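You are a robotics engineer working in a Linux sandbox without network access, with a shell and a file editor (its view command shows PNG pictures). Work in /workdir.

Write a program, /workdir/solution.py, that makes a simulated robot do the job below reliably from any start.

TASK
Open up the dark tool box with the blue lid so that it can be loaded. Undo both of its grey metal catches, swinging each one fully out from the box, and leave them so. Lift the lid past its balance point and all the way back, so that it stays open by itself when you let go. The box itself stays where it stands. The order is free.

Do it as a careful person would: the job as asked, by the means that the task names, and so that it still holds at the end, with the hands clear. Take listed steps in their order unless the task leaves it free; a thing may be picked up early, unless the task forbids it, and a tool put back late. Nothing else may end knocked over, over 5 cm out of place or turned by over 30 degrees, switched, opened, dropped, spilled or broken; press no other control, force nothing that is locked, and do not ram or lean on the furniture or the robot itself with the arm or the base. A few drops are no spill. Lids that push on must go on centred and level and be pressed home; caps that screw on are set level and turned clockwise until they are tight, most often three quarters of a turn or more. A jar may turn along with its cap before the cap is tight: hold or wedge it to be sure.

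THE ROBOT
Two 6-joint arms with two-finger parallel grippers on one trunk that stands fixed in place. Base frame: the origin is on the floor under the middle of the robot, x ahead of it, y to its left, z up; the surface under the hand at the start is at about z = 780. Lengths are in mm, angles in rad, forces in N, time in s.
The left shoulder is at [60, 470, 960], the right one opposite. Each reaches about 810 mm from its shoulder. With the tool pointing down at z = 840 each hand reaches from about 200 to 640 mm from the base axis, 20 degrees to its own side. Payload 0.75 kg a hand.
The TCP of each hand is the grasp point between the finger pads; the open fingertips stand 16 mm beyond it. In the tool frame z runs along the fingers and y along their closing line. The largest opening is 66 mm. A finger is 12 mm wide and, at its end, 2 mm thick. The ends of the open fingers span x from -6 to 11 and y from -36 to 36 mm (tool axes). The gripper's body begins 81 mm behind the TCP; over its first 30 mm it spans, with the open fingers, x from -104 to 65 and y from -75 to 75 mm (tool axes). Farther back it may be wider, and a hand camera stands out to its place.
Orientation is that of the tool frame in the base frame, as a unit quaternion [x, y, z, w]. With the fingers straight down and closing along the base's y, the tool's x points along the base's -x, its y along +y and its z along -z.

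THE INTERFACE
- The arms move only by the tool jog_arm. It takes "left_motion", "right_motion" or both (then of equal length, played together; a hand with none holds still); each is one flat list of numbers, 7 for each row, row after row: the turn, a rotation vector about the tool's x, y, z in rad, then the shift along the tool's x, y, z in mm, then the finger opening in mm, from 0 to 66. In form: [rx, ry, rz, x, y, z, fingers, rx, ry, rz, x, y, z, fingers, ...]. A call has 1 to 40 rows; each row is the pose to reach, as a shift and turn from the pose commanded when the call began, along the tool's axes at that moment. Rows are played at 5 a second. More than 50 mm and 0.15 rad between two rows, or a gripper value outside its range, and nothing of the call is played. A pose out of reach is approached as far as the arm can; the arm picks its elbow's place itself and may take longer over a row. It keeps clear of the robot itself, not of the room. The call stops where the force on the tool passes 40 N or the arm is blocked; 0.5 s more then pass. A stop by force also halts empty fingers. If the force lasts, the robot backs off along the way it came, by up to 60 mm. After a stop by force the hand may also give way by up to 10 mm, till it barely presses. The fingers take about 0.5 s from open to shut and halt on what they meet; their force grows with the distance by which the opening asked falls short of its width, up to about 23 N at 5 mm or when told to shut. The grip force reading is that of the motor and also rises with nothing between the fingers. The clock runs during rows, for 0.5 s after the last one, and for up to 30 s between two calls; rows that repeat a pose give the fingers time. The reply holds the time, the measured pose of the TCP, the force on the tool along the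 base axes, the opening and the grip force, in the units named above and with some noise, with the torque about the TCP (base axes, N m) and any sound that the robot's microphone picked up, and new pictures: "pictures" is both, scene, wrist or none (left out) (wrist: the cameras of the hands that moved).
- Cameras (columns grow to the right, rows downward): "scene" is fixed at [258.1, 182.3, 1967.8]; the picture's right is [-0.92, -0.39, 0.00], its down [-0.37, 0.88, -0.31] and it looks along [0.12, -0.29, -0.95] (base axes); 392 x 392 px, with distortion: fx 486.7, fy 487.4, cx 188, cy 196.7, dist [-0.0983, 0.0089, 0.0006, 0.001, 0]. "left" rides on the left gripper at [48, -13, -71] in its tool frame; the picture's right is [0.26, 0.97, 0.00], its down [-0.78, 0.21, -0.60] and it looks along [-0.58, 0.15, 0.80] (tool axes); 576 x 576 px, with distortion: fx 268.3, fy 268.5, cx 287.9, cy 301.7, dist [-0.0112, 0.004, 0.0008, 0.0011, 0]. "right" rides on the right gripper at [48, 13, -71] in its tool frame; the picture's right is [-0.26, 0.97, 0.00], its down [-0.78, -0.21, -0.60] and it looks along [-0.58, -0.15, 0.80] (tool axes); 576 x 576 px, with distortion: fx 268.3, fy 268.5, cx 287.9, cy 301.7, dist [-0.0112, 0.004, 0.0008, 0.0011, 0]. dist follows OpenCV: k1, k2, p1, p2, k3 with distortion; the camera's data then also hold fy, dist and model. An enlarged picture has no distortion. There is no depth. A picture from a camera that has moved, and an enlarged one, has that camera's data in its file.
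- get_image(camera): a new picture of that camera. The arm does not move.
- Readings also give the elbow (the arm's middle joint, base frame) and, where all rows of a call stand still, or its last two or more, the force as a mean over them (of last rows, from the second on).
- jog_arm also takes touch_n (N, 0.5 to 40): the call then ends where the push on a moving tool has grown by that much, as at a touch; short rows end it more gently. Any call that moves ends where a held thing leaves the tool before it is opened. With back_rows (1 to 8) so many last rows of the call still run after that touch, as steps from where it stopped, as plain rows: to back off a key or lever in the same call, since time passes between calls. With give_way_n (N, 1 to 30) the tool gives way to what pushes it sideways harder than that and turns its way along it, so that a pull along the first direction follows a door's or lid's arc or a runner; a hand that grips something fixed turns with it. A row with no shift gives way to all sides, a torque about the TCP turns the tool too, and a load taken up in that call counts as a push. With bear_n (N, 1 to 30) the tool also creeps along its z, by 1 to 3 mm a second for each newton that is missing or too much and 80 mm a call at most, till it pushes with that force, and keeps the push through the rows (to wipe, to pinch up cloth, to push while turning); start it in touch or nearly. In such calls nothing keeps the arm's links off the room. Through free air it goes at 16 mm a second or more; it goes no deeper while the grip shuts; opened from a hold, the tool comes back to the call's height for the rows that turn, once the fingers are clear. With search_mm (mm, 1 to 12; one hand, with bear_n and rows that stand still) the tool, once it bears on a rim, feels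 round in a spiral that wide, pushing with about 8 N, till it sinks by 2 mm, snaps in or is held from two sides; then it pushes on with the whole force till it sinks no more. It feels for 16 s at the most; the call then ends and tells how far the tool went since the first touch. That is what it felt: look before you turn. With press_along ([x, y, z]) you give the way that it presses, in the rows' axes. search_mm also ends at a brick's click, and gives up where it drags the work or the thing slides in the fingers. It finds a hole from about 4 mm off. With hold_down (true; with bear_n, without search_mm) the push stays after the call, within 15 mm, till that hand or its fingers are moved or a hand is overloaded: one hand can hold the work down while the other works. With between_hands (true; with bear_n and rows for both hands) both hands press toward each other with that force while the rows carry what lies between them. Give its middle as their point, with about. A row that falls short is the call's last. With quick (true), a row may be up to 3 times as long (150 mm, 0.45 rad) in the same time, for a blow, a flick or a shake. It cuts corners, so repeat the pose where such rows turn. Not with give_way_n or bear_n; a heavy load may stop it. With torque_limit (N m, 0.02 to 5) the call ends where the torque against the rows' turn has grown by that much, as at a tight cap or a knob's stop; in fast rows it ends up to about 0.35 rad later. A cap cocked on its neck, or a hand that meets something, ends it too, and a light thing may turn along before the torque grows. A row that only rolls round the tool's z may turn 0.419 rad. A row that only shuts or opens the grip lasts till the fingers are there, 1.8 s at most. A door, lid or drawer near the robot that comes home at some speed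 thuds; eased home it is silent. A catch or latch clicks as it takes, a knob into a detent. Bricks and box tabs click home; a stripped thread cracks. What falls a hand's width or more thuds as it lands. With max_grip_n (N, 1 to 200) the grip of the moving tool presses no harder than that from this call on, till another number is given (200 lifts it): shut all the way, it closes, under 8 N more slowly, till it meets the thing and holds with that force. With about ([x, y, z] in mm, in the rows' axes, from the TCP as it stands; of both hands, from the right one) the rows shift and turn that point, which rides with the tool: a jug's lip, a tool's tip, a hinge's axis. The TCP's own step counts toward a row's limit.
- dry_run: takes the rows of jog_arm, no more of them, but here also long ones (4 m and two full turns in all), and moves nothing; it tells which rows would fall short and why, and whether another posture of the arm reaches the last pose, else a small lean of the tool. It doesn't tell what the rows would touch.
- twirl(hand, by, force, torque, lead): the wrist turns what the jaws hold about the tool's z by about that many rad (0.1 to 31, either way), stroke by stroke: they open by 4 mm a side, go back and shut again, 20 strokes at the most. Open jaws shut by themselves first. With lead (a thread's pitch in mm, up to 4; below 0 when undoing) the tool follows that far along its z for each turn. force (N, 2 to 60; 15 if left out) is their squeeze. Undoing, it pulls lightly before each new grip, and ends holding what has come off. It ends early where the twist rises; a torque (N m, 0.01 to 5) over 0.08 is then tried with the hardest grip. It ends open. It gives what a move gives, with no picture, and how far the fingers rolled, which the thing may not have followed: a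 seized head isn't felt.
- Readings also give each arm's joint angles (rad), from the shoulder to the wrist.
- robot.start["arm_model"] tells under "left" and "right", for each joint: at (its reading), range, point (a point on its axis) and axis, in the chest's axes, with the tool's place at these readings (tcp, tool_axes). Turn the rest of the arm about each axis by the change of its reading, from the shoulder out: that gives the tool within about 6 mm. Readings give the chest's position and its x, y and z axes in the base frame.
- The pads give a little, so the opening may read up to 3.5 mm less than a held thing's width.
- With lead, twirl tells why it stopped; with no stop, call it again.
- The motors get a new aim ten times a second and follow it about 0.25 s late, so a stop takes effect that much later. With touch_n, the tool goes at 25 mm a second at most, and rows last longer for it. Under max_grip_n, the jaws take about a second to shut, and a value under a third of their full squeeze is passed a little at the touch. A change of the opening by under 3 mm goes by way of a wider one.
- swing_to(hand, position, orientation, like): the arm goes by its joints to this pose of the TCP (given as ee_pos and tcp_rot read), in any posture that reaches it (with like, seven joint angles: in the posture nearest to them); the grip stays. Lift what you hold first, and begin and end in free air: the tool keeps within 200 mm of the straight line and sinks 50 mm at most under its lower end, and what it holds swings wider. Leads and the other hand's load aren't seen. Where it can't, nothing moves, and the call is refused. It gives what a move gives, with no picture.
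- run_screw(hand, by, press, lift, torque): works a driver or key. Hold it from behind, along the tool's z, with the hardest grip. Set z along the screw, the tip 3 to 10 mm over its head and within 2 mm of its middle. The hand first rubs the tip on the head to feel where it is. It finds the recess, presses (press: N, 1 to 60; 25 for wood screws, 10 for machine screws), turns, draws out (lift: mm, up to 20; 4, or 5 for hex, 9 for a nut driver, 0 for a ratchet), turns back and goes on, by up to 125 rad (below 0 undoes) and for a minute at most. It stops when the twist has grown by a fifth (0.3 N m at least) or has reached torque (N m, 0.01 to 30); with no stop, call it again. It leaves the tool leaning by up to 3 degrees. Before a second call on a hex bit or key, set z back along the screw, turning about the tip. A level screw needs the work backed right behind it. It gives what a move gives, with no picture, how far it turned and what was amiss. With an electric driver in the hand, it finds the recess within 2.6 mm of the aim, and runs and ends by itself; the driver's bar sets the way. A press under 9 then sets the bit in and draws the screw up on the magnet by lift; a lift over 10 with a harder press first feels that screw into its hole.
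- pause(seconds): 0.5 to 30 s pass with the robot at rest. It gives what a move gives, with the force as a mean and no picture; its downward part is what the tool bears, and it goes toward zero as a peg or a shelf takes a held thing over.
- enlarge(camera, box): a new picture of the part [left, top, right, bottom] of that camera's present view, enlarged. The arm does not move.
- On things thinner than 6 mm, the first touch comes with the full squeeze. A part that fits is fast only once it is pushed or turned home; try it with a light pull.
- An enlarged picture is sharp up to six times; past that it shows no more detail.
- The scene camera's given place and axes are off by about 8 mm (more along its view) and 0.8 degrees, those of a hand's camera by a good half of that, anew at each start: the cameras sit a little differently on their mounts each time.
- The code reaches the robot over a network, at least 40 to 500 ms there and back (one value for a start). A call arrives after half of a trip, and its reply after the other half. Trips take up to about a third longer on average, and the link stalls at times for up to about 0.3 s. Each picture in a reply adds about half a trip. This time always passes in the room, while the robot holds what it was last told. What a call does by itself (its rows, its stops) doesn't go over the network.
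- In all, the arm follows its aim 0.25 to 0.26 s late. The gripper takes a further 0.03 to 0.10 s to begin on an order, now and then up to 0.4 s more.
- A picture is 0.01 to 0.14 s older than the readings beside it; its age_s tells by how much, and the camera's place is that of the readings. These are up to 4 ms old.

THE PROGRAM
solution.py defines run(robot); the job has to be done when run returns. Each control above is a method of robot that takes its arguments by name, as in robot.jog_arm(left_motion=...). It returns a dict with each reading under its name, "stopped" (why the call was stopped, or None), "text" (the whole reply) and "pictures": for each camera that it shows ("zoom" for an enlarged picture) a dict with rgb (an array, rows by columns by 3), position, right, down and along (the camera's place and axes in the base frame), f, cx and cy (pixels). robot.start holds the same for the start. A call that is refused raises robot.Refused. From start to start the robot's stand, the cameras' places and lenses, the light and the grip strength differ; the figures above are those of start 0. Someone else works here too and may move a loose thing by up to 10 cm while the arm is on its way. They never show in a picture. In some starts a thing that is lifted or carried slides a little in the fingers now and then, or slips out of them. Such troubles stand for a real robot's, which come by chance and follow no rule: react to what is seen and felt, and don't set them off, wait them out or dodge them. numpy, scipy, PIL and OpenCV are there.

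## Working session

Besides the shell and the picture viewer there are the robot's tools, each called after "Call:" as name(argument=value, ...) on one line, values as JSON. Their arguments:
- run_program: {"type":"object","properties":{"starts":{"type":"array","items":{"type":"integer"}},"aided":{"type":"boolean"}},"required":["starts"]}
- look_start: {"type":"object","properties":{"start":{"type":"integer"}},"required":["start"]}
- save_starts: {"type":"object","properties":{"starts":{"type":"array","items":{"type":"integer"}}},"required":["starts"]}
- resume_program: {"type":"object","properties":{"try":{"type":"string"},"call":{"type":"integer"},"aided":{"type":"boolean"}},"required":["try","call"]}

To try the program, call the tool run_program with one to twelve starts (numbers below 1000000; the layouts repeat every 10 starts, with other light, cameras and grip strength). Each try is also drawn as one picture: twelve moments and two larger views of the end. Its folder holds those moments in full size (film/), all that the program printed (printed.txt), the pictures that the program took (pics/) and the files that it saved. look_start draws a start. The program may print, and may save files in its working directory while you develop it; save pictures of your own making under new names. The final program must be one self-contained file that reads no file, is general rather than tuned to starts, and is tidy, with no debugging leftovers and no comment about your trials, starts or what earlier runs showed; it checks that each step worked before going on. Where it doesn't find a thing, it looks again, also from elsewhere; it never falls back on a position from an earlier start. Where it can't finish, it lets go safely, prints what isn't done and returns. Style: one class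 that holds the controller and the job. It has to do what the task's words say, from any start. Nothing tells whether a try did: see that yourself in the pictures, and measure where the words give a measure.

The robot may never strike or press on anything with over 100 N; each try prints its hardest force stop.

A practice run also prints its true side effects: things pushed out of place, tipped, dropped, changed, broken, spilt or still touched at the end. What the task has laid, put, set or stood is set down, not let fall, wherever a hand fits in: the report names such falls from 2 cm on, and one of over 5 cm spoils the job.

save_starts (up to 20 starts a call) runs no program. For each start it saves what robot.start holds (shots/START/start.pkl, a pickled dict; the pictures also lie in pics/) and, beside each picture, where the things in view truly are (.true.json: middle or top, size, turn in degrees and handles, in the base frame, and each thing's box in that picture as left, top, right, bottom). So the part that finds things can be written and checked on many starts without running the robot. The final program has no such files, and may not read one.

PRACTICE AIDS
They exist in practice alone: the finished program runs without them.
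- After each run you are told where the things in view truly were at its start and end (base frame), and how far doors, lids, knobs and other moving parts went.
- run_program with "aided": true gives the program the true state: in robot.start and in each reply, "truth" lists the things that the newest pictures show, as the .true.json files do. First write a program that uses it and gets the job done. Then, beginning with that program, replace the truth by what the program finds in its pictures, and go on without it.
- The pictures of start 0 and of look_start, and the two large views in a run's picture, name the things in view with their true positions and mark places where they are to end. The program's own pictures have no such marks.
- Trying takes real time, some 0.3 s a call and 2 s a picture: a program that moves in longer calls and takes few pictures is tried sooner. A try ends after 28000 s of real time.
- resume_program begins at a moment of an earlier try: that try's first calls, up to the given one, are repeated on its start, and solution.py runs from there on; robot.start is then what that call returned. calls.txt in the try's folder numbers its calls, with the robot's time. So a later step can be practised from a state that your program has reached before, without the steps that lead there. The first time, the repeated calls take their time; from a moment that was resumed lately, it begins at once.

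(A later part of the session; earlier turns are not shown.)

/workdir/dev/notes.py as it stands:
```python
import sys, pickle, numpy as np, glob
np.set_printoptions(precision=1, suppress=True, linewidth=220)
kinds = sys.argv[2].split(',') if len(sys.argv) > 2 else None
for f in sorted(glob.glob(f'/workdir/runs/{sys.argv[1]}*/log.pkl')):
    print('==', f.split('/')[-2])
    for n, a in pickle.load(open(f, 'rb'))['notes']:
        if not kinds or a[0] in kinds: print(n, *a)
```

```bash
        picture, camera = self.picture(hand), self.hand_pose(hand) @ self.arms[hand].mount
        rim = [(-5.1, y, CATCH_LENGTH, 0, 0, 1) for y in np.linspace(-17, 17, 12)]
        rim += [(-5.1, edge * CATCH_WIDTH / 2, z, 0, edge, 0) for z in np.linspace(24, 46, 8) for edge in (1, -1)]
        points, outward = np.hsplit(np.array(rim), 2)
        image, angles, scores = channels(picture, 1.0), np.arange(-8, 104), []
        for angle in angles:
            uv = pixels(picture, camera, on_catch(hand, angle, points))
            out = unit(pixels(picture, camera, on_catch(hand, angle, points + outward)) - uv)
            rise = sample(image, uv + 4 * out) - sample(image, uv - 3 * out)
            scores.append(np.tanh(np.maximum(rise @ BLUE_OUTSIDE, rise @ DARK_OUTSIDE) / 30).mean())
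        scores = np.convolve(scores, np.hanning(7) / 3, "same")
        self.note("catch", hand, angles[scores.argmax()], round(scores.max(), 2))  #DEV
        return float(np.clip(angles[scores.argmax()], 0, CATCH_STOP))

    def measure_lid(self, hand, highest=LID_STOP + 5):
        """The angle at which the lid's silhouette best covers the blue in this hand's picture."""
        picture, camera = self.picture(hand), self.hand_pose(hand) @ self.arms[hand].mount
        votes = 2 * lid_colour(picture) - 1
        grid = np.dstack(np.meshgrid(*map(np.arange, votes.shape[::-1])))
        votes[self.behind_fingers(hand, picture, grid, 4)] = 0
        corners = ((104, 192, 0), (96, 200, 0), (103, 190, 40), (98, 190, 50), (86, 184, 55))
        shell = np.array([(end * x - HINGE[0], share * y, z)
                          for x, y, z in corners for end in (1, -1) for share in np.linspace(-1, 1, 21)])
        angles, scores = np.arange(0, highest + 1), []
        for angle in angles:
            points = (on_lid(angle, shell) - camera[:3, 3]) @ camera[:3, :3]
            points = points[points[:, 2] > 0.4 * np.linalg.norm(points, axis=1)]
            mask = np.zeros(votes.shape, np.uint8)
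            if len(points) > 2:
                cv2.fillConvexPoly(mask, cv2.convexHull(project(picture, points).round().astype(np.int32)), 1)
            scores.append(votes[mask > 0].sum())
        self.note("lid", hand, angles[np.argmax(scores)], int(max(scores)), int(votes.clip(0).sum()))  #DEV
        return float(angles[np.argmax(scores)])


def run(robot):
    ToolBoxOpener(robot).run()
EOF
python3 - <<'EOF'
s=open('devx.py').read()
s=s.replace("qc = s.inverse(hand, s.arms[hand].command, s.joints(hand))","st = s.state.copy(); s.state[:] = 0; qc = s.inverse(hand, s.arms[hand].command, s.joints(hand))[0]; s.state[:] = st")
s=s.replace("free=kw.get('free', True)","free=not kw.get('touching', False), load=kw.get('load', 0)")
s=s.replace("    def save(s):","""    def picture(s, cam):
        p = super().picture(cam); t = s.robot.truth
        if t: s.note('TRUTH', [t[k]['now'] for k in sorted(t)], t['tool box lid']['pivot'], np.round(t['tool box lid']['axis'], 3)[0], 'est', s.box_pose()[:3] @ np.r_[HINGE, 1], round(-s.state[3], 3))
        s.snaps.append((len(s.robot.log)-1, cam, s.hand_pose(cam) if cam != 'scene' else None, s.arms[cam].mount if cam != 'scene' else None, s.reading.get(cam+'_grip_width')))
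        return p
    def save(s):""").replace("s.views = [];","s.views = []; s.snaps = [];").replace("views=s.views,","views=s.views, snaps=s.snaps,")
s+='''
def run(robot):
    d = Dev(robot); d.verbose = False
    try: d.run()
    finally: d.save()
'''
open('devx.py','w').write(s)
EOF
cat > build.sh <<'EOF'
#!/bin/bash
# build.sh dev [extra.py] | final
cd /workdir/dev
if [ "$1" = final ]; then grep -v '#DEV$' main.py > ../solution.py; else cat main.py devx.py $2 > ../solution.py; fi
EOF
chmod +x build.sh; ./build.sh dev
cat > mock.py <<'EOF'
import sys, pickle; sys.path.insert(0, '/workdir/dev')
from main import *
np.set_printoptions(precision=0, suppress=True, linewidth=220)
class Robot:
    class Refused(Exception): pass
class Mock(ToolBoxOpener):
    def note(s, *a): pass
    def sync(s, h): pass
    def calibrate_camera(s, h): pass
    def find_box(s): s.state[:4] = s.B; s.cov[0, 0] = 1
    def look(s, h): return True
    def lag(s, h, q, load): s.Q[h].append(q); return 0*q
    def play(s, h, c, **k):
        s.reading = dict(s.reading); q = np.zeros(7); q[s.arms[h].used] = s.Q[h][-1]; s.reading[h+'_joint angles'] = q; s.rows += len(c); s.calls += 1; return True
    def grip(s, h, w, **k): return 40 if k.get('max_grip_n') == 12 else 6
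    def measure_catch(s, h): return 0. if s.catch[h] == 0 else 90.
    def measure_lid(s, h, highest=0): return s.seq.pop(0)
for st in (0, 3):
  for B in [(530,-100,0),(580,-100,0),(580,-50,0),(480,-100,0),(630,-100,0),(680,-100,0),(580,-150,0),(580,-200,0),(580,50,0),(530,-200,0),(580,-100,10),(580,-100,-10)][:12 if st == 0 else 3]:
    Robot.start = pickle.load(open(f'../shots/{st}/start.pkl', 'rb'))
    m = Mock(Robot); m.B = (B[0], B[1], 780, np.radians(B[2])); m.Q = {h: [] for h in SIDE}; m.seq = [22, 30, 58, 105, 105, 105]; m.rows = m.calls = 0
    print(B, end=' '); m.run()
    for h in SIDE: Q = np.degrees(m.Q[h]); print('    ', h, Q.min(0), Q.max(0), m.rows, m.calls)
EOF
python3 mock.py
```

```text
(530, -100, 0) Both catches are out and the lid stands open.
     left [   5.  -22.   72. -104.   32.    4.] [ 78.  51. 116.   0. 106. 129.] 372 39
     right [  14.  -30.   68. -144.   23.  -48.] [ 70.  25. 150.  27. 113. 159.] 372 39
(580, -100, 0) Both catches are out and the lid stands open.
     left [   5.  -21.   64. -105.   33.   -0.] [ 73.  54. 109.   0. 106. 127.] 371 39
     right [  11.  -21.   66. -147.   20.  -53.] [ 61.  34. 143.  30. 115. 158.] 371 39
(580, -50, 0) Both catches are out and the lid stands open.
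     left [   5.  -21.   81. -113.   32.  -11.] [ 71.  47. 116.   7. 105. 135.] 364 39
     right [  22.  -15.   62. -139.   25.  -39.] [ 65.  39. 136.  23. 114. 152.] 364 39
(480, -100, 0) Both catches are out and the lid stands open.
     left [   5.  -25.   77. -102.   33.    4.] [ 85.  49. 122.   0. 106. 131.] 369 39
     right [  18.  -39.   63. -140.   28.  -40.] [ 80.  21. 155.  23. 118. 159.] 369 39
(630, -100, 0) Both catches are out and the lid stands open.
     left [   5.  -20.   53. -105.   35.   -9.] [ 67.  59. 101.   5. 106. 123.] 377 39
     right [   9.  -13.   48. -148.   18.  -55.] [ 53.  46. 136.  31. 115. 157.] 377 39
(680, -100, 0) Stopped: the right hand cannot reach far enough
Not done: the lid is not all the way back
     left [   5.  -19.   36. -101.   37.  -15.] [ 62.  66.  94.   9. 106. 119.] 333 33
     right [   8.   -7.   63. -149.   17.  -55.] [ 47.  31. 127.  30. 116. 156.] 333 33
(580, -150, 0) Both catches are out and the lid stands open.
     left [  5. -20.  39. -95.  35.   4.] [ 74.  65. 101.   0. 106. 118.] 387 39
     right [  -0.  -27.   67. -155.   13.  -66.] [ 55.  31. 150.  35. 114. 164.] 387 39
(580, -200, 0) Stopped: the left hand cannot reach far enough
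Not done: the left catch is not fully out; the lid is not all the way back
     left [  5. -20.  32. -31.  39.   4.] [ 71.  51.  96.   0. 106.  62.] 159 16
     right [ -12.  -30.   67. -132.   25.  -77.] [ 48.  18. 150.  38. 115. 168.] 159 16
(580, 50, 0) Both catches are out and the lid stands open.
     left [   5.  -23.   94. -129.   32.  -39.] [ 65.  35. 126.  23. 104. 152.] 367 39
     right [  34.   -3.   32. -126.   32.  -11.] [ 71.  54. 117.   7. 115. 140.] 367 39
(530, -200, 0) Stopped: the left hand cannot reach far enough
Not done: the lid is not all the way back
     left [  5. -21.  18. -79.  38.   4.] [ 80.  63.  98.   0. 106. 110.] 231 23
     right [ -14.  -40.   68. -123.   29.  -78.] [ 59.  16. 156.  37. 115. 170.] 231 23
(580, -100, 10) Stopped: the right hand cannot reach far enough
Not done: the lid is not all the way back
     left [  6. -21.  40. -90.  37.   5.] [ 76.  66. 108.   0. 106. 117.] 345 33
     right [   1.  -20.   66. -165.   11.  -74.] [ 49.  22. 144.  37. 115. 170.] 345 33
(580, -100, -10) Both catches are out and the lid stands open.
     left [   5.  -20.   77. -125.   29.  -34.] [ 67.  48. 105.  20. 106. 141.] 369 39
     right [  22.  -22.   67. -130.   33.  -14.] [ 68.  29. 137.   8. 114. 150.] 369 39
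(530, -100, 0) Both catches are out and the lid stands open.
     left [   5.  -22.   72. -104.   32.    4.] [ 78.  51. 117.   0. 106. 129.] 372 39
     right [   5.  -30.   85. -144.   23.  -48.] [ 70.  25. 150.  27. 103. 159.] 372 39
(580, -100, 0) Both catches are out and the lid stands open.
     left [   5.  -21.   64. -105.   33.   -0.] [ 73.  54. 109.   0. 106. 127.] 374 39
     right [   4.  -24.   69. -147.   20.  -53.] [ 61.  34. 143.  30. 104. 158.] 374 39
(580, -50, 0) Both catches are out and the lid stands open.
     left [   5.  -21.   81. -113.   32.  -11.] [ 71.  47. 117.   7. 105. 135.] 367 39
     right [   5.  -23.   62. -139.   25.  -39.] [ 65.  39. 136.  23. 104. 152.] 367 39
```

```bash
cd /workdir && cat dev/main.py
```

```text
"""Open the tool box: swing both catches out, then lay the lid all the way back.

Each hand undoes the catch on its side. The left fingertips then raise the lid by its lip, the right
hand reaches into the gap, takes hold of the lid's side wall and eases the lid onto its back stop.

Poses are given in the box's frame: origin on the bench under the box's middle, x from the catches
toward the hinge, y to the robot's left, z up. Lengths are in mm, pose angles in degrees.
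"""
from types import SimpleNamespace

import cv2
import numpy as np
from scipy.spatial.transform import Rotation

BENCH_Z = 780.0
SIDE = {"left": 1, "right": -1}
WIDE_OPEN = 66.0
TRIES = 3

HINGE = np.array([106.0, 0.0, 124.0])
LID_DEPTH = 210.0
LID_WALL_Y = -197.5
LID_AJAR, LID_TAKEN, LID_RAISED, LID_STOP = 22.0, 30.0, 58.0, 105.0
PIVOT = np.array([-111.0, 0.0, 102.0])
CATCH_Y, CATCH_WIDTH, CATCH_LENGTH, CATCH_STOP = 112.0, 40.4, 48.7, 90.0

# Kinds of edge, as the weights of blueness and brightness that rise from its inside to its outside.
BLUE_INSIDE, BLUE_OUTSIDE, DARK_INSIDE, DARK_OUTSIDE = (-1, 0), (1, 0), (0, 1), (0, -1)


class Unfinished(Exception):
    """The job cannot go on."""


def turn(vector):
    return Rotation.from_rotvec(vector).as_matrix()


def unit(vectors):
    return vectors / (np.linalg.norm(vectors, axis=-1, keepdims=True) + 1e-9)


def frame(position=(0, 0, 0), rotation=np.eye(3)):
    pose = np.eye(4)
    pose[:3, :3], pose[:3, 3] = rotation, position
    return pose


def tool(position, pitch, yaw=0.0, point=(0, 0, 0)):
    """Tool pose, pitched below the horizontal and closing level, that puts a point of the tool at the position."""
    rotation = Rotation.from_euler("ZY", [yaw, pitch + 90], degrees=True).as_matrix()
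    return frame(position - rotation @ point, rotation)


def backed(pose, distance):
    return pose @ frame((0, 0, -distance))


def difference(a, b):
    """Shift and rotation vector that lead from pose a to pose b."""
    return np.r_[b[:3, 3] - a[:3, 3], Rotation.from_matrix(b[:3, :3] @ a[:3, :3].T).as_rotvec()]


def nudged(pose, step):
    return frame(pose[:3, 3] + step[:3], turn(step[3:]) @ pose[:3, :3])


def in_steps(poses, mm, rad):
    """The poses after the first, with enough steps put in between them."""
    path = []
    for a, b in zip(poses, poses[1:]):
        step = difference(a, b)
        count = int(np.ceil(max(1, np.linalg.norm(step[:3]) / mm, np.linalg.norm(step[3:]) / rad)))
        path += [nudged(a, step * (i + 1) / count) for i in range(count)]
    return path


def sweep(start, end, step=4.0):
    return np.linspace(start, end, int(abs(end - start) / step) + 2)


def on_lid(angle, points):
    """Where points of the lid lie at that angle; they are given from the hinge with the lid shut."""
    return HINGE + np.asarray(points) @ turn([0, np.radians(angle), 0]).T


def on_catch(hand, angle, points):
    """Where points of a catch lie at that angle; they are given from its pivot with the catch shut."""
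    return PIVOT + [0, SIDE[hand] * CATCH_Y, 0] + np.asarray(points) @ turn([0, -np.radians(angle), 0]).T


def project(picture, points):
    """Pixels of points given in the camera's axes."""
    depth = np.maximum(points[..., 2], 1.0)
    x, y = points[..., 0] / depth, points[..., 1] / depth
    k1, k2, p1, p2, k3 = picture.get("dist", np.zeros(5))
    r = np.minimum(x * x + y * y, 4.0)
    gain = 1 + r * (k1 + r * (k2 + r * k3))
    u = x * gain + 2 * p1 * x * y + p2 * (r + 2 * x * x)
    v = y * gain + p1 * (r + 2 * y * y) + 2 * p2 * x * y
    return np.stack([picture["f"] * u + picture["cx"], picture.get("fy", picture["f"]) * v + picture["cy"]], -1)


def pixels(picture, camera, points):
    return project(picture, (points - camera[:3, 3]) @ camera[:3, :3])


def square_to(directions):
    return unit(directions)[..., ::-1] * [-1, 1]


def sample(image, uv):
    grid = uv.reshape(-1, uv.shape[-2], 2).astype(np.float32)
    values = cv2.remap(image, grid[..., 0], grid[..., 1], cv2.INTER_LINEAR, borderMode=cv2.BORDER_REPLICATE)
    return values.reshape(uv.shape[:-1] + image.shape[2:])


def channels(picture, blur):
    """Blueness and brightness."""
    image = cv2.GaussianBlur(picture["rgb"].astype(np.float32), (0, 0), blur)
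    return np.dstack([image[..., 2] - 0.5 * (image[..., 0] + image[..., 1]), image.mean(2)])


def lid_colour(picture):
    """From 0 to 1, how surely each pixel has the lid's blue, whatever the camera's colour cast."""
    image = channels(picture, 1.0)
    blue = image[..., 0] / (image[..., 1] + 20)
    return np.clip((blue - np.median(blue[image[..., 1] > np.median(image[..., 1])]) - 0.08) / 0.12, 0, 1)


def find_edges(image, uv, across, kind, reach):
    """The strongest edge of the wanted kind across each expected point, and whether there is one."""
    offsets = np.arange(-reach - 1, reach + 1.01, 0.125)
    line = uv[:, None] + offsets[None, :, None] * across[:, None]
    profile = sum(sample(image, line + shift * square_to(across)[:, None]) for shift in range(-2, 3)) / 5
    profile = (profile * kind[:, None]).sum(2)
    rise = profile[:, 16:] - profile[:, :-16]
    peak = rise.argmax(1)
    found = (rise.max(1) > 4) & (peak > 0) & (peak < rise.shape[1] - 1)
    return uv + across * offsets[8:-8][peak][:, None], found


def robust_fit(misses, x, weight, prior_information, scale):
    """Refine x under a zero-mean prior, discounting outliers; also gives the information in the data."""
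    for _ in range(3):
        miss = misses(x)
        slope = np.array([(misses(x + 1e-4 * axis) - miss) / 1e-4 for axis in np.eye(len(x))]).T
        trust = weight / (1 + (miss / scale) ** 2) ** 2
        information = slope.T @ (trust[:, None] * slope)
        x = x - np.linalg.solve(information + prior_information, slope.T @ (trust * miss) + prior_information @ x)
    return x, information


class ToolBoxOpener:
    def __init__(self, robot):
        self.robot = robot
        self.reading = robot.start
        self.arms = {hand: self.describe_arm(hand) for hand in SIDE}
        # One Kalman filter holds the box's x, y, z and yaw and the offsets of each arm's joint readings.
        offsets = np.radians([1.0, 0.7, 0.7, 2.5, 1.5, 2.5])
        self.state = np.zeros(16)
        self.cov = np.diag(np.r_[np.zeros(4), offsets, offsets] ** 2)
        # Angles as last seen; None once a part has been handled and not yet been seen again.
        self.catch = dict.fromkeys(SIDE, 0.0)
        self.lid = 0.0

    # ------------------------------------------------------------------ the job

    def run(self):
        try:
            self.get_ready()
            for attempt in range(TRIES + 1):
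                self.undo_catch("right")
                self.undo_catch("left")
                if self.lid_is_back() or attempt == TRIES:
                    break
                self.open_lid()
        except (Unfinished, self.robot.Refused) as trouble:
            print(f"Stopped: {trouble}")
            self.let_go()
        undone = [f"the {hand} catch is not fully out" for hand in SIDE if not self.catch_is_out(hand)]
        if not self.lid_is_back():
            undone.append("the lid is not all the way back")
        print("Not done: " + "; ".join(undone) if undone else "Both catches are out and the lid stands open.")

    def get_ready(self):
        for hand in SIDE:
            self.sync(hand)
            self.calibrate_camera(hand)
        self.find_box()
        for hand, side in SIDE.items():
            self.inspect(hand, self.overview(hand))
            self.inspect(hand, tool((-190, side * 240, 200), 55, -side * 45))
            self.travel(hand, self.overview(hand))

    @staticmethod
    def overview(hand):
        """Where a hand waits, clear of the box and with all of it in sight."""
        return tool((-235, SIDE[hand] * 180, 260), 60, -SIDE[hand] * 20)

    def catch_is_out(self, hand):
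        return self.catch[hand] is not None and self.catch[hand] > CATCH_STOP - 6

    def lid_is_back(self):
        return self.lid is not None and self.lid > LID_STOP - 7

    def undo_catch(self, hand):
        side = SIDE[hand]
        for attempt in range(TRIES + 1):
            self.inspect(hand, tool((-220, side * CATCH_Y, 190), 55, -side * 10))
            self.catch[hand] = self.measure_catch(hand)
            if self.catch_is_out(hand) or attempt == TRIES:
                break
            self.swing_catch(hand)
        self.travel(hand, self.overview(hand))
        if not self.catch_is_out(hand):
            raise Unfinished(f"the {hand} catch did not come out")

    def swing_catch(self, hand):
        """Pinch the catch's plate by its side edges and lead it round its pivot onto its stop."""

        def hold(angle):
            return tool(on_catch(hand, angle, (-5.1, 0, 41)), 40 - angle / 4, point=(4, 0, 11))

        angle = self.catch[hand]
        self.inspect(hand, backed(hold(angle), 15))
        self.catch[hand] = None
        if self.place(hand, hold(angle)) and abs(self.grip(hand, 0, max_grip_n=12) - CATCH_WIDTH) < 5:
            self.move(hand, *map(hold, sweep(angle, CATCH_STOP + 4, 6)[1:]), step=6, touching=True)
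        self.grip(hand, WIDE_OPEN)
        self.box_may_have_moved(3)
        self.travel(hand, backed(self.hand_pose(hand), 25))

    def open_lid(self):
        if self.lid < LID_AJAR:
            if self.raise_by_lip() and self.hand_over():
                self.lay_back(LID_RAISED)
        else:
            angle, self.lid = self.lid, None
            self.travel("right", backed(self.under_rim(angle, gap=4), 90))
            self.grip("right", 46)
            if self.move("right", self.under_rim(angle, gap=4), step=8):
                self.lay_back(angle)
        self.box_may_have_moved(4)
        for hand in SIDE:
            self.withdraw(hand)
        self.lid = self.measure_lid("left")
        self.inspect("right", self.overview("right"))
        self.lid = (self.measure_lid("left") + self.measure_lid("right")) / 2

    @staticmethod
    def under_lip(angle, gap=0.0):
        """The upper corner of the left fingertips against the lid's front, just under its lip."""
        return tool(on_lid(angle, (-LID_DEPTH, 15, -2)) - [0, 0, gap], 10, -18, point=(-1, 0, 16))

    @staticmethod
    def under_rim(angle, gap=0.0):
        """The right fingers astride the lid's side wall, the back of the inner one under the front rim."""
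        pitch = np.interp(angle, [0, LID_AJAR, LID_RAISED, LID_STOP], [25, 8, -10, 6])
        return tool(on_lid(angle, (-LID_DEPTH, LID_WALL_Y, 0)) - [0, 0, gap], pitch, point=(-11.7, 0, -14))

    def raise_by_lip(self):
        self.inspect("left", tool((-190, 50, 170), 45, -20))
        self.grip("left", 0)
        self.lid = None
        below = self.under_lip(0, gap=8)
        if not (self.place("left", backed(below, 14), step=20) and self.move("left", below, step=4, touching=True)):
            return False
        lifted = self.move("left", *map(self.under_lip, sweep(0, LID_AJAR, 2)), step=8, touching=True, load=0.46)
        self.lid = self.measure_lid("right")
        if lifted and abs(self.lid - LID_AJAR) < 5:
            return True
        self.lower_by_lip()
        return False

    def lower_by_lip(self):
        if self.lid > 3:
            way_down = map(self.under_lip, sweep(min(self.lid, LID_AJAR), 0, 2))
            self.move("left", *way_down, self.under_lip(0, gap=10), step=8, touching=True, load=0.3)

    def hand_over(self):
        """Take the lid off the left fingertips with the right hand and raise it to short of its balance point."""
        ready = self.under_rim(self.lid, gap=18)
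        self.arms["right"].grip = 46
        taken = (self.move("right", backed(ready, 70)) and self.move("right", ready, step=10)
                 and self.carry_by_rim(self.lid, LID_TAKEN)
                 and self.measure_lid("right", highest=LID_TAKEN + 12) > (self.lid + LID_TAKEN) / 2 - 1)
        if not taken:
            self.move("right", ready, backed(ready, 70), step=10, touching=True)
            self.lower_by_lip()
            return False
        self.withdraw("left")
        raised = self.carry_by_rim(LID_TAKEN, LID_RAISED)
        self.lid = self.measure_lid("left")
        if raised and abs(self.lid - LID_RAISED) < 10:
            return True
        self.lower_by_rim()
        return False

    def carry_by_rim(self, start, end):
        load = 0.5 - 0.17 * np.tan(np.radians(end + start) / 2)
        return self.move("right", *map(self.under_rim, sweep(start, end)), step=8, touching=True, load=max(load, 0))

    def lower_by_rim(self):
        if LID_AJAR / 2 < self.lid < LID_RAISED + 10:
            self.carry_by_rim(self.lid, LID_AJAR / 2)

    def lay_back(self, angle):
        """Pinch the lid's side wall and lead it over the balance point onto the back stop."""
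        if not 2 < self.grip("right", 0, max_grip_n=10) < 20:
            self.grip("right", 46)
            self.lid = self.measure_lid("left")
            self.lower_by_rim()
            return
        pads = np.array([4, 0, 12])
        spot = turn([0, -np.radians(angle), 0]) @ (self.hand_pose("right")[:3] @ np.r_[pads, 1] - HINGE)
        way = [tool(on_lid(a, spot), np.interp(a, [LID_RAISED, LID_STOP], [-10, 6]), point=pads)
               for a in sweep(angle, LID_STOP - 0.5, 2)[1:]]
        self.lid = None
        self.move("right", *way, step=8, touching=True)
        self.grip("right", 40)

    def withdraw(self, hand):
        """Draw a hand that is at the box straight back, then open it and take it to where it waits."""
        pose = self.hand_pose(hand)
        if pose[0, 3] > -170:
            self.travel(hand, backed(pose, 70))
        self.grip(hand, WIDE_OPEN)
        self.travel(hand, self.overview(hand))

    def let_go(self):
        for hand in SIDE:
            try:
                if self.cov[0, 0] > 0:
                    self.grip(hand, max(self.arms[hand].grip, 55))
                    self.withdraw(hand)
            except (Unfinished, self.robot.Refused) as trouble:
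                print(f"The {hand} hand is open but could not draw back: {trouble}")

    # ------------------------------------------------------------------ the arms

    def describe_arm(self, hand):
        start, side = self.robot.start, SIDE[hand]
        model = start["arm_model"][hand]
        used = [i for i, axis in enumerate(model["axis"]) if np.linalg.norm(axis) > 0.5]
        chest = frame(start["chest position"], np.transpose(start["chest axes"]))
        limits = np.array(model["range"])[used] + [0.05, -0.05]
        limits[4, 0] = 0.2  # The wrist stays bent, clear of its singularity.
        lens = [[side * 0.256, 0.9667, 0], [-0.7758, side * 0.2054, -0.5967], [-0.5768, side * 0.1527, 0.8025]]
        return SimpleNamespace(
            used=used, limits=limits, at=np.array(model["at"])[used],
            axes=unit(np.array(model["axis"])[used] @ chest[:3, :3].T),
            points=np.array(model["point"])[used] @ chest[:3, :3].T + chest[:3, 3],
< truncated lines 355-503 >
...)).astype(np.float32)
        blue = cv2.remap(lid_colour(picture), uv[..., 0], uv[..., 1], cv2.INTER_LINEAR)
        u, v = np.meshgrid(np.arange(-280, 281, 4.0), np.arange(-280, 281, 4.0))
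        matches = []
        for yaw in np.radians(np.arange(-45, 46, 1.5)):
            cos, sin = np.cos(yaw), np.sin(yaw)
            outside = np.maximum(np.abs(u * cos + v * sin) - 104, np.abs(v * cos - u * sin) - 200)
            pattern = np.where(outside < 0, 1.0, -1.0 * (outside < 40)) / (outside < 0).sum()
            scores = cv2.filter2D(blue, -1, pattern.astype(np.float32), borderType=cv2.BORDER_CONSTANT)
            best = scores.argmax()
            matches.append((scores.flat[best], x.flat[best], y.flat[best], yaw))
        score, box_x, box_y, yaw = max(matches)
        self.note("scene", round(float(score), 2), box_x, box_y, round(np.degrees(yaw), 1))  #DEV
        if score < 0.45:
            return False
        self.state[:4] = box_x, box_y, BENCH_Z, yaw
        self.cov[:4], self.cov[:, :4] = 0, 0
        self.cov[:4, :4] = np.diag([20, 20, 3, 0.03]) ** 2
        return True

    def inspect(self, hand, view):
        """Look at the box from a view; where it isn't found, look from farther off and from above."""
        for _ in range(TRIES):
            self.travel(hand, view)
            if self.look(hand):
                if self.distance(hand, view) > 12:
                    self.travel(hand, view)
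                return
            self.box_may_have_moved(25)
            self.travel(hand, self.overview(hand))
            if not self.look(hand) and self.lid is not None and self.lid < 10:
                for each in SIDE:
                    self.go_home(each)
                self.find_box()
                for each in SIDE:
                    self.travel(each, self.overview(each))
                    self.look(each)
        raise Unfinished(f"the {hand} camera does not find the box")

    # ------------------------------------------------------------------ the hands' cameras

    def finger_outline(self, hand, side):
        """Corners of a finger's outline as its hand's camera sees it, in the tool's axes."""
        half = self.reading[hand + "_grip_width"] / 2
        outer, near, far = np.array([(8.68, half + 2.2, 16), (8.68, half, 16), (-1.07, half, 16)])
        return np.array([outer + (5.77, 11.73, -28), outer, near, far, far + (-14.32, 3.92, -40)]) * [1, side, 1]

    def behind_fingers(self, hand, picture, uv, margin):
        hidden = np.zeros(uv.shape[:-1], bool)
        for side in (1, -1):
            corners = pixels(picture, self.arms[hand].mount, self.finger_outline(hand, side))
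            hidden |= np.all([(uv - corners[i]) @ square_to(corners[i + 1] - corners[i]) * side < margin
                              for i in (0, 2, 3)], axis=0)
        return hidden

    def calibrate_camera(self, hand):
        """Find where the camera sits on its hand, if need be with another part of the room behind the fingers."""
        if self.fit_mount(hand, self.robot.start["pictures"][hand]):
            return
        for pitch in (65, 45):
            self.travel(hand, tool((330, SIDE[hand] * 330, BENCH_Z + 380), pitch))
            if self.fit_mount(hand, self.picture(hand)):
                return self.go_home(hand)
        raise Unfinished(f"the {hand} camera does not make out its own fingers")

    def fit_mount(self, hand, picture):
        arm, points, ahead = self.arms[hand], [], []
        for side in (1, -1):
            corners = self.finger_outline(hand, side)
            for i, low, high, count in ((0, 0, 0.93, 14), (2, 0.2, 0.8, 8), (3, 0.05, 1, 14)):
                edge = corners[i + 1] - corners[i]
                points += [corners[i] + share * edge for share in np.linspace(low, high, count)]
                ahead += [0.1 * side * unit(edge)] * count
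        points, image = np.array(points), channels(picture, 0.8)

        def seen(x, shift=0):
            return pixels(picture, nudged(arm.mount, x), points + shift)

        across = square_to(seen(np.zeros(6), ahead) - seen(np.zeros(6)))
        shifts = np.mgrid[-20:21, -20:21, -20:21].reshape(3, -1).T
        shifts = shifts[np.linalg.norm(shifts, axis=1) < 23]
        light, scores = np.log(image[..., 1] + 8), []
        for part in np.array_split(shifts, 4):
            uv = seen(np.zeros(6), -part[:, None])
            rise = sample(light, uv + 2.5 * across) - sample(light, uv - 2.5 * across)
            scores += list(np.clip(rise, -0.5, 0.5).mean(1))
        x = np.r_[shifts[np.argmax(scores)], np.zeros(3)]
        information = np.diag(1 / np.repeat([6, 0.008], 3) ** 2)

        def misses(y):
            return ((seen(y) - spots) * across).sum(1)

        for reach in (5, 4, 3, 3):
            across = square_to(seen(x, ahead) - seen(x))
            spots, found = find_edges(image, seen(x), across, np.tile(DARK_INSIDE, (len(points), 1)), reach)
            x, _ = robust_fit(misses, x, 4.0 * found, information, reach / 3)
        agreement = np.mean(found & (np.abs(misses(x)) < 1))
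        self.note("mount", hand, x[:3], np.degrees(x[3:]), round(agreement, 2))  #DEV
        if agreement < 0.8:
            return False
        arm.mount = nudged(arm.mount, x)
        return True

    def box_outlines(self, eye):
        """Points on the box's outlines as seen from the eye: place, direction, outward normal, kind, weight."""
        rows = []

        def add(a, b, count, outward, kind, weight, depth=0.0, radius=0.0, of_catch=False):
            # The outline of the line from a to b, drawn out by the depth along x and rounded by the radius.
            along, depths = unit(np.subtract(b, a)), np.linspace(*np.broadcast_to(depth, 2), count)
            for core, half in zip(np.linspace(a, b, count), depths):
                point = core
                for _ in range(3):
                    normal = unit(np.cross(along, point - eye))
                    normal *= np.sign(normal @ outward)
                    point = core + radius * normal + [half * np.sign(normal[0]), 0, 0]
                crossing = eye + (point - eye) * (-117.6 - eye[0]) / (point[0] - eye[0])
                by_catch = min(abs(abs(y) - CATCH_Y) for y in (crossing[1], point[1])) < 25 and 90 < crossing[2] < 152
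                if of_catch or not by_catch:
                    rows.append(np.r_[point, along, normal, kind, weight])

        up, down, shut = (0, 0, 1), (0, 0, -1), self.lid is not None and self.lid < 4
        add((-97.9, -80, 0), (-97.9, 80, 0), 18, down, DARK_INSIDE, 0.5)
        if shut:
            add((-104, -180, 123.4), (-104, 180, 123.4), 60, down, BLUE_INSIDE, 1)
            add((0, -175, 161.1), (0, 175, 161.1), 36, up, BLUE_INSIDE, 0.5, 85.5, 17.7)
        for hand, side in SIDE.items():
            out, side_rim = (0, side, 0), ((-85, side * 200, 123.4), (85, side * 200, 123.4), 12)
            add((-97.9, side * 168, 0), (-97.9, side * 176, 0), 2, down, DARK_INSIDE, 0.5)
            add((0, side * 181.6, 8), (0, side * 187, 115), 12, out, DARK_INSIDE, 0.7, (85.7, 91), 12.6)
            if shut:
                add((0, side * 187.4, 128), (0, side * 185.2, 158), 5, out, BLUE_INSIDE, 0.7, (91.4, 90.7), 12.6)
            elif side * eye[1] < 190:
                add(*side_rim, out, DARK_INSIDE, 0.7)
            if side * eye[1] > 230:
                add((-78, side * 193.8, 0), (78, side * 193.8, 0), 12, down, DARK_INSIDE, 0.5)
                if shut:
                    add(*side_rim, down, BLUE_INSIDE, 1)
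            if shut and self.catch[hand] is not None and self.catch[hand] < 4:
                x, y, plate = -116.1, side * CATCH_Y, (0.5, 1.0, True)
                add((x, y - 17, 149.7), (x, y + 17, 149.7), 14, up, BLUE_OUTSIDE, 1.5, *plate)
                add((x, y - 17, 98.9), (x, y + 17, 98.9), 10, down, DARK_OUTSIDE, 0.7, *plate)
                for edge in (1, -1):
                    flank = y + edge * 19.2
                    add((x, flank, 147.7), (x, flank, 136.7), 8, (0, edge, 0), BLUE_OUTSIDE, 1.5, *plate)
                    if edge * (flank - eye[1]) > 15:
                        add((x, flank, 101), (x, flank, 118), 6, (0, edge, 0), DARK_OUTSIDE, 0.5, *plate)
        return np.split(np.array(rows), [3, 6, 9, 11], axis=1)

    def edges_in_view(self, hand, picture, pose):
        camera = pose @ self.arms[hand].mount
        points, along, normal, kind, weight = self.box_outlines(camera[:3, 3])
        uv = pixels(picture, camera, points)
        across = square_to(pixels(picture, camera, points + 0.2 * along) - uv)
        across *= np.sign(((pixels(picture, camera, points + 0.2 * normal) - uv) * across).sum(1))[:, None]
        inside = (uv > 8).all(1) & (uv < np.array(picture["rgb"].shape[1::-1]) - 8).all(1)
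        seen = inside & ((points - camera[:3, 3]) @ camera[:3, 2] > 30) & ~self.behind_fingers(hand, picture, uv, 5)
        return SimpleNamespace(points=points[seen], uv=uv[seen], across=across[seen], kind=kind[seen],
                               weight=weight[seen, 0], lengthwise=np.abs(along[seen, 1]) > 0.5)

    def search_pose(self, hand, picture, pose, prior):
        """Coarse-to-fine random search for the correction of the pose that lays the outlines on the picture."""
        mount, rng = self.arms[hand].mount, np.random.default_rng(0)
        mean, spread, information = np.zeros(6), 1.5 * prior, np.linalg.inv(prior)
        for size in (24, 18, 14, 10, 8, 6, 5, 4, 3, 2):
            if size > 3 + 1.5 * np.sqrt(np.trace(prior[:3, :3])):
                continue
            image, edges = channels(picture, size / 2.5), self.edges_in_view(hand, picture, nudged(pose, mean))
            if len(edges.uv) < 25:
                break
            guesses = rng.multivariate_normal(mean, spread, 1200)
            rotations = turn(guesses[:, 3:]) @ pose[:3, :3]
            eyes = pose[:3, 3] + guesses[:, :3] + rotations @ mount[:3, 3]
            uv = project(picture, (edges.points - eyes[:, None]) @ (rotations @ mount[:3, :3]))
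            rise = sample(image, uv + size * edges.across) - sample(image, uv - size * edges.across)
            support = np.clip((rise * edges.kind).sum(2) / 15, -1, 1) * ~self.behind_fingers(hand, picture, uv, size)
            costs = 0.3 * ((guesses @ information) * guesses).sum(1) - support @ edges.weight
            best = guesses[np.argsort(costs)[:60]]
            mean, spread = best.mean(0), 1.3 * np.cov(best.T)
        return mean

    def look(self, hand):
        """Fit the box's outlines to this hand's picture; a good fit refines the box's place and the joint offsets."""
        arm, picture, pose = self.arms[hand], self.picture(hand), self.hand_pose(hand)
        _, jacobian = self.forward(hand, self.joints(hand) + self.state[arm.slot])
        to_box, slope = self.box_pose()[:3, :3].T, np.zeros((6, 16))
        slope[:3, :3], slope[:, 3] = -to_box, [pose[1, 3], -pose[0, 3], 0, 0, 0, -1]
        slope[:, arm.slot] = np.vstack([to_box @ jacobian[:3], to_box @ jacobian[3:]])
        prior = slope @ self.cov @ slope.T + np.diag(np.repeat([0.4, 0.003], 3) ** 2)
        information, image = np.linalg.inv(prior), channels(picture, 0.8)

        def misses(y):
            return ((pixels(picture, nudged(pose, y) @ arm.mount, edges.points) - spots) * edges.across).sum(1)

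        x = self.search_pose(hand, picture, pose, 2 * prior)
        for reach in (6, 4, 3, 3):
            edges = self.edges_in_view(hand, picture, nudged(pose, x))
            if len(edges.uv) < 25:
                return False
            spots, found = find_edges(image, edges.uv, edges.across, edges.kind, reach)
            x, gained = robust_fit(misses, x, 0.4 * edges.weight ** 2 * found, information, reach / 3)
        matched = found & (np.abs(misses(x)) < 1.5)
        agreement = [edges.weight[group] @ matched[group] / (edges.weight[group].sum() + 1)
                     for group in (edges.lengthwise, ~edges.lengthwise)]
        self.note("look", hand, x[:3], np.degrees(x[3:]), len(found), (100 * np.array(agreement)).astype(int), round(float(x @ information @ x), 1))  #DEV
        self.keep_view(hand, picture, nudged(pose, x))  #DEV
        if min(agreement) < 0.45:
            return False
        gain = self.cov @ slope.T @ information
        self.state += gain @ x
        self.cov -= gain @ (prior - np.linalg.inv(information + gained)) @ gain.T
        return True

    def measure_catch(self, hand):
        """The angle at which the outline of the catch's plate best fits its hand's picture."""
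        picture, camera = self.picture(hand), self.hand_pose(hand) @ self.arms[hand].mount
        rim = [(-5.1, y, CATCH_LENGTH, 0, 0, 1) for y in np.linspace(-17, 17, 12)]
        rim += [(-5.1, edge * CATCH_WIDTH / 2, z, 0, edge, 0) for z in np.linspace(24, 46, 8) for edge in (1, -1)]
        points, outward = np.hsplit(np.array(rim), 2)
        image, angles, scores = channels(picture, 1.0), np.arange(-8, 104), []
        for angle in angles:
            uv = pixels(picture, camera, on_catch(hand, angle, points))
            out = unit(pixels(picture, camera, on_catch(hand, angle, points + outward)) - uv)
            rise = sample(image, uv + 4 * out) - sample(image, uv - 3 * out)
            scores.append(np.tanh(np.maximum(rise @ BLUE_OUTSIDE, rise @ DARK_OUTSIDE) / 30).mean())
        scores = np.convolve(scores, np.hanning(7) / 3, "same")
        self.note("catch", hand, angles[scores.argmax()], round(scores.max(), 2))  #DEV
        return float(np.clip(angles[scores.argmax()], 0, CATCH_STOP))

    def measure_lid(self, hand, highest=LID_STOP + 5):
        """The angle at which the lid's silhouette best covers the blue in this hand's picture."""
        picture, camera = self.picture(hand), self.hand_pose(hand) @ self.arms[hand].mount
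        votes = 2 * lid_colour(picture) - 1
        grid = np.dstack(np.meshgrid(*map(np.arange, votes.shape[::-1])))
        votes[self.behind_fingers(hand, picture, grid, 4)] = 0
        corners = ((104, 192, 0), (96, 200, 0), (103, 190, 40), (98, 190, 50), (86, 184, 55))
        shell = np.array([(end * x - HINGE[0], share * y, z)
                          for x, y, z in corners for end in (1, -1) for share in np.linspace(-1, 1, 21)])
        angles, scores = np.arange(0, highest + 1), []
        for angle in angles:
            points = (on_lid(angle, shell) - camera[:3, 3]) @ camera[:3, :3]
            points = points[points[:, 2] > 0.4 * np.linalg.norm(points, axis=1)]
            mask = np.zeros(votes.shape, np.uint8)
            if len(points) > 2:
                cv2.fillConvexPoly(mask, cv2.convexHull(project(picture, points).round().astype(np.int32)), 1)
            scores.append(votes[mask > 0].sum())
        self.note("lid", hand, angles[np.argmax(scores)], int(max(scores)), int(votes.clip(0).sum()))  #DEV
        return float(angles[np.argmax(scores)])


def run(robot):
    ToolBoxOpener(robot).run()
```

```bash
cd /workdir && cat build.sh && cat dev/devx.py && cat dev/notes.py && cat dev/show.py && ls runs dev
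```

```text
cat: build.sh: No such file or directory
```

```bash
cd /workdir && sed -n 352,510p dev/main.py
```

```text
            axes=unit(np.array(model["axis"])[used] @ chest[:3, :3].T),
            points=np.array(model["point"])[used] @ chest[:3, :3].T + chest[:3, 3],
            tcp=chest @ frame(model["tcp"], Rotation.from_matrix(np.transpose(model["tool_axes"])).as_matrix()),
            mount=frame((48, -side * 12.8, -71.1), Rotation.from_matrix(np.transpose(lens)).as_matrix()),
            slot=slice(4, 10) if hand == "left" else slice(10, 16),
            home=self.read_pose(hand), command=self.read_pose(hand), grip=WIDE_OPEN,
            heading=np.ones(6), trim=np.zeros((2, 6)))

    def read_pose(self, hand):
        return frame(self.reading[hand + "_ee_pos"], Rotation.from_quat(self.reading[hand + "_tcp_rot"]).as_matrix())

    def joints(self, hand):
        return np.array(self.reading[hand + "_joint angles"])[self.arms[hand].used]

    def box_pose(self):
        return frame(self.state[:3], turn([0, 0, self.state[3]]))

    def hand_pose(self, hand):
        """Where the tool truly is, in the box's frame."""
        pose, _ = self.forward(hand, self.joints(hand) + self.state[self.arms[hand].slot])
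        return np.linalg.inv(self.box_pose()) @ pose

    def forward(self, hand, joints):
        """Tool pose and Jacobian in the base frame."""
        arm, link, axes, points = self.arms[hand], np.eye(4), [], []
        for axis, point, rotation in zip(arm.axes, arm.points, turn(arm.axes * (joints - arm.at)[:, None])):
            axes.append(link[:3, :3] @ axis)
            points.append(link[:3, :3] @ point + link[:3, 3])
            link = link @ frame(point - rotation @ point, rotation)
        pose = link @ arm.tcp
        return pose, np.vstack([np.cross(axes, pose[:3, 3] - points).T, np.transpose(axes)])

    def inverse(self, hand, pose, joints):
        """The joint readings, near those given, that bring the tool to a pose, and by how much they miss it."""
        arm, scale = self.arms[hand], np.array([1, 1, 1, 200, 200, 200])
        for _ in range(40):
            reached, jacobian = self.forward(hand, joints + self.state[arm.slot])
            miss, jacobian = difference(reached, self.box_pose() @ pose) * scale, jacobian * scale[:, None]
            if np.linalg.norm(miss) < 0.02:
                break
            step = np.linalg.solve(jacobian.T @ jacobian + 25 * np.eye(6), jacobian.T @ miss)
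            joints = np.clip(joints + step * min(1, 0.3 / np.abs(step).max()), *arm.limits.T)
        return joints, np.linalg.norm(miss)

    def lag(self, hand, joints, load):
        """How far the joints come to rest from their command, by weight, a load (in lids) and friction."""
        arm = self.arms[hand]
        pose, jacobian = self.forward(hand, joints)
        tool_lever = -jacobian[2] / 1000
        lever = tool_lever + np.cross(jacobian[3:].T, 0.133 * pose[:3, 2])[:, 2]
        sag = lever * [0, 1.85, 0.83, 0, 0, 0] + load * tool_lever * [0, 3.5, 0, 0, 0, 0]
        friction = np.abs(lever) * [0, 1.06, 0.83, 0, 0, 0] + [0.17, 0.51, 0.19, 0.25, 0.25, 0.25]
        return np.radians(sag - arm.heading * friction) + arm.trim[0] + arm.heading * arm.trim[1]

    def sync(self, hand):
        """Make the present pose the commanded one, from which the rows count."""
        self.arms[hand].command = self.read_pose(hand)
        self.reading = self.robot.swing_to(
            hand=hand, position=list(self.reading[hand + "_ee_pos"]),
            orientation=list(self.reading[hand + "_tcp_rot"]), like=list(self.reading[hand + "_joint angles"]))

    def play(self, hand, commands, **options):
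        arm = self.arms[hand]
        commands = in_steps([arm.command] + commands, 48, 0.145)
        for first in range(0, len(commands), 40):
            part, rows = commands[first:first + 40], []
            for command in part:
                step = np.linalg.inv(arm.command) @ command
                rows += [*Rotation.from_matrix(step[:3, :3]).as_rotvec(), *step[:3, 3], arm.grip]
            self.reading = self.robot.jog_arm(**{hand + "_motion": [float(value) for value in rows]}, **options)
            if self.reading["stopped"]:
                arm.command = self.read_pose(hand)
                return False
            if "out of reach" in self.reading["text"]:
                self.sync(hand)
                return False
            arm.command = part[-1]
        return True

    def move(self, hand, *poses, step=25.0, touching=False, load=0.0):
        """Lead the tool through the poses, by so many mm a row; tells whether it got to the last one."""
        arm, path = self.arms[hand], [self.joints(hand)]
        for pose in in_steps([self.hand_pose(hand), *poses], step, step / 250):
            joints, miss = self.inverse(hand, pose, path[-1])
            path += list(np.linspace(path[-1], joints, int(np.abs(joints - path[-1]).max() / 0.2) + 2)[1:])
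        if miss > 5:
            raise Unfinished(f"the {hand} hand cannot reach far enough")
        commands, turning_point = [], path[0].copy()
        for joints in path[1:]:
            moved = np.abs(joints - turning_point) > 0.002
            arm.heading[moved], turning_point[moved] = np.sign(joints - turning_point)[moved], joints[moved]
            commands.append(self.forward(hand, joints - self.lag(hand, joints, load))[0])
        played = self.play(hand, commands + commands[-1:])
        self.last_aim = path[-1]  #DEV
        if played and not touching:
            short = np.clip(self.joints(hand) - path[-1], -0.02, 0.02)
            arm.trim += np.array([0.45 * short, 0.2 * short * arm.heading])
        self.cov[arm.slot, arm.slot] += np.eye(6) * min(1.0, np.abs(path[-1] - path[0]).max()) * 0.0026 ** 2
        return played and self.distance(hand, poses[-1]) < 20

    def distance(self, hand, pose):
        return np.linalg.norm(self.hand_pose(hand)[:3, 3] - pose[:3, 3])

    def travel(self, hand, pose):
        if not (self.move(hand, pose) or self.move(hand, pose, step=12)):
            raise Unfinished(f"the {hand} arm is held up")

    def place(self, hand, pose, step=5.0):
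        """Move to a pose in free air and correct until the tool is closely there."""
        for _ in range(4):
            if not self.move(hand, pose, step=step):
                return False
            if self.distance(hand, pose) < 2:
                break
        return self.distance(hand, pose) < 5

    def grip(self, hand, opening, **options):
        arm = self.arms[hand]
        arm.grip = opening
        self.play(hand, [arm.command] * 3, **options)
        self.note("grip", hand, opening, self.reading[hand + "_grip_width"], self.reading[hand + "_grip_force"])  #DEV
        return self.reading[hand + "_grip_width"]

    # ------------------------------------------------------------------ finding the box

    def picture(self, camera):
        return self.robot.get_image(camera=camera)["pictures"][camera]

    def box_may_have_moved(self, mm):
        self.cov[:4, :4] += np.diag([mm, mm, 0, mm / 300]) ** 2

    def go_home(self, hand):
        self.travel(hand, np.linalg.inv(self.box_pose()) @ self.arms[hand].home)

    def find_box(self):
        """Find the shut box with the scene camera, failing that with each hand's camera from high up."""
        if self.match_lid(self.picture("scene")):
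            return
        for hand, side in SIDE.items():
            self.travel(hand, np.linalg.inv(self.box_pose()) @ tool((300, side * 130, BENCH_Z + 420), 80))
            found = self.match_lid(self.picture(hand))
            self.go_home(hand)
            if found or self.match_lid(self.picture("scene")):
                return
        raise Unfinished("no box with a blue lid is in sight")

    def match_lid(self, picture):
        """Match the lid's blue rectangle in a top view made from the picture."""
        x, y = np.meshgrid(np.arange(100, 1000, 4.0), np.arange(-650, 650, 4.0))
        camera = frame(picture["position"], np.transpose([picture["right"], picture["down"], picture["along"]]))
        uv = pixels(picture, camera, np.dstack([x, y, np.full_like(x, BENCH_Z + 165)])).astype(np.float32)
        blue = cv2.remap(lid_colour(picture), uv[..., 0], uv[..., 1], cv2.INTER_LINEAR)
        u, v = np.meshgrid(np.arange(-280, 281, 4.0), np.arange(-280, 281, 4.0))
        matches = []
        for yaw in np.radians(np.arange(-45, 46, 1.5)):
            cos, sin = np.cos(yaw), np.sin(yaw)
            outside = np.maximum(np.abs(u * cos + v * sin) - 104, np.abs(v * cos - u * sin) - 200)
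            pattern = np.where(outside < 0, 1.0, -1.0 * (outside < 40)) / (outside < 0).sum()
            scores = cv2.filter2D(blue, -1, pattern.astype(np.float32), borderType=cv2.BORDER_CONSTANT)
```

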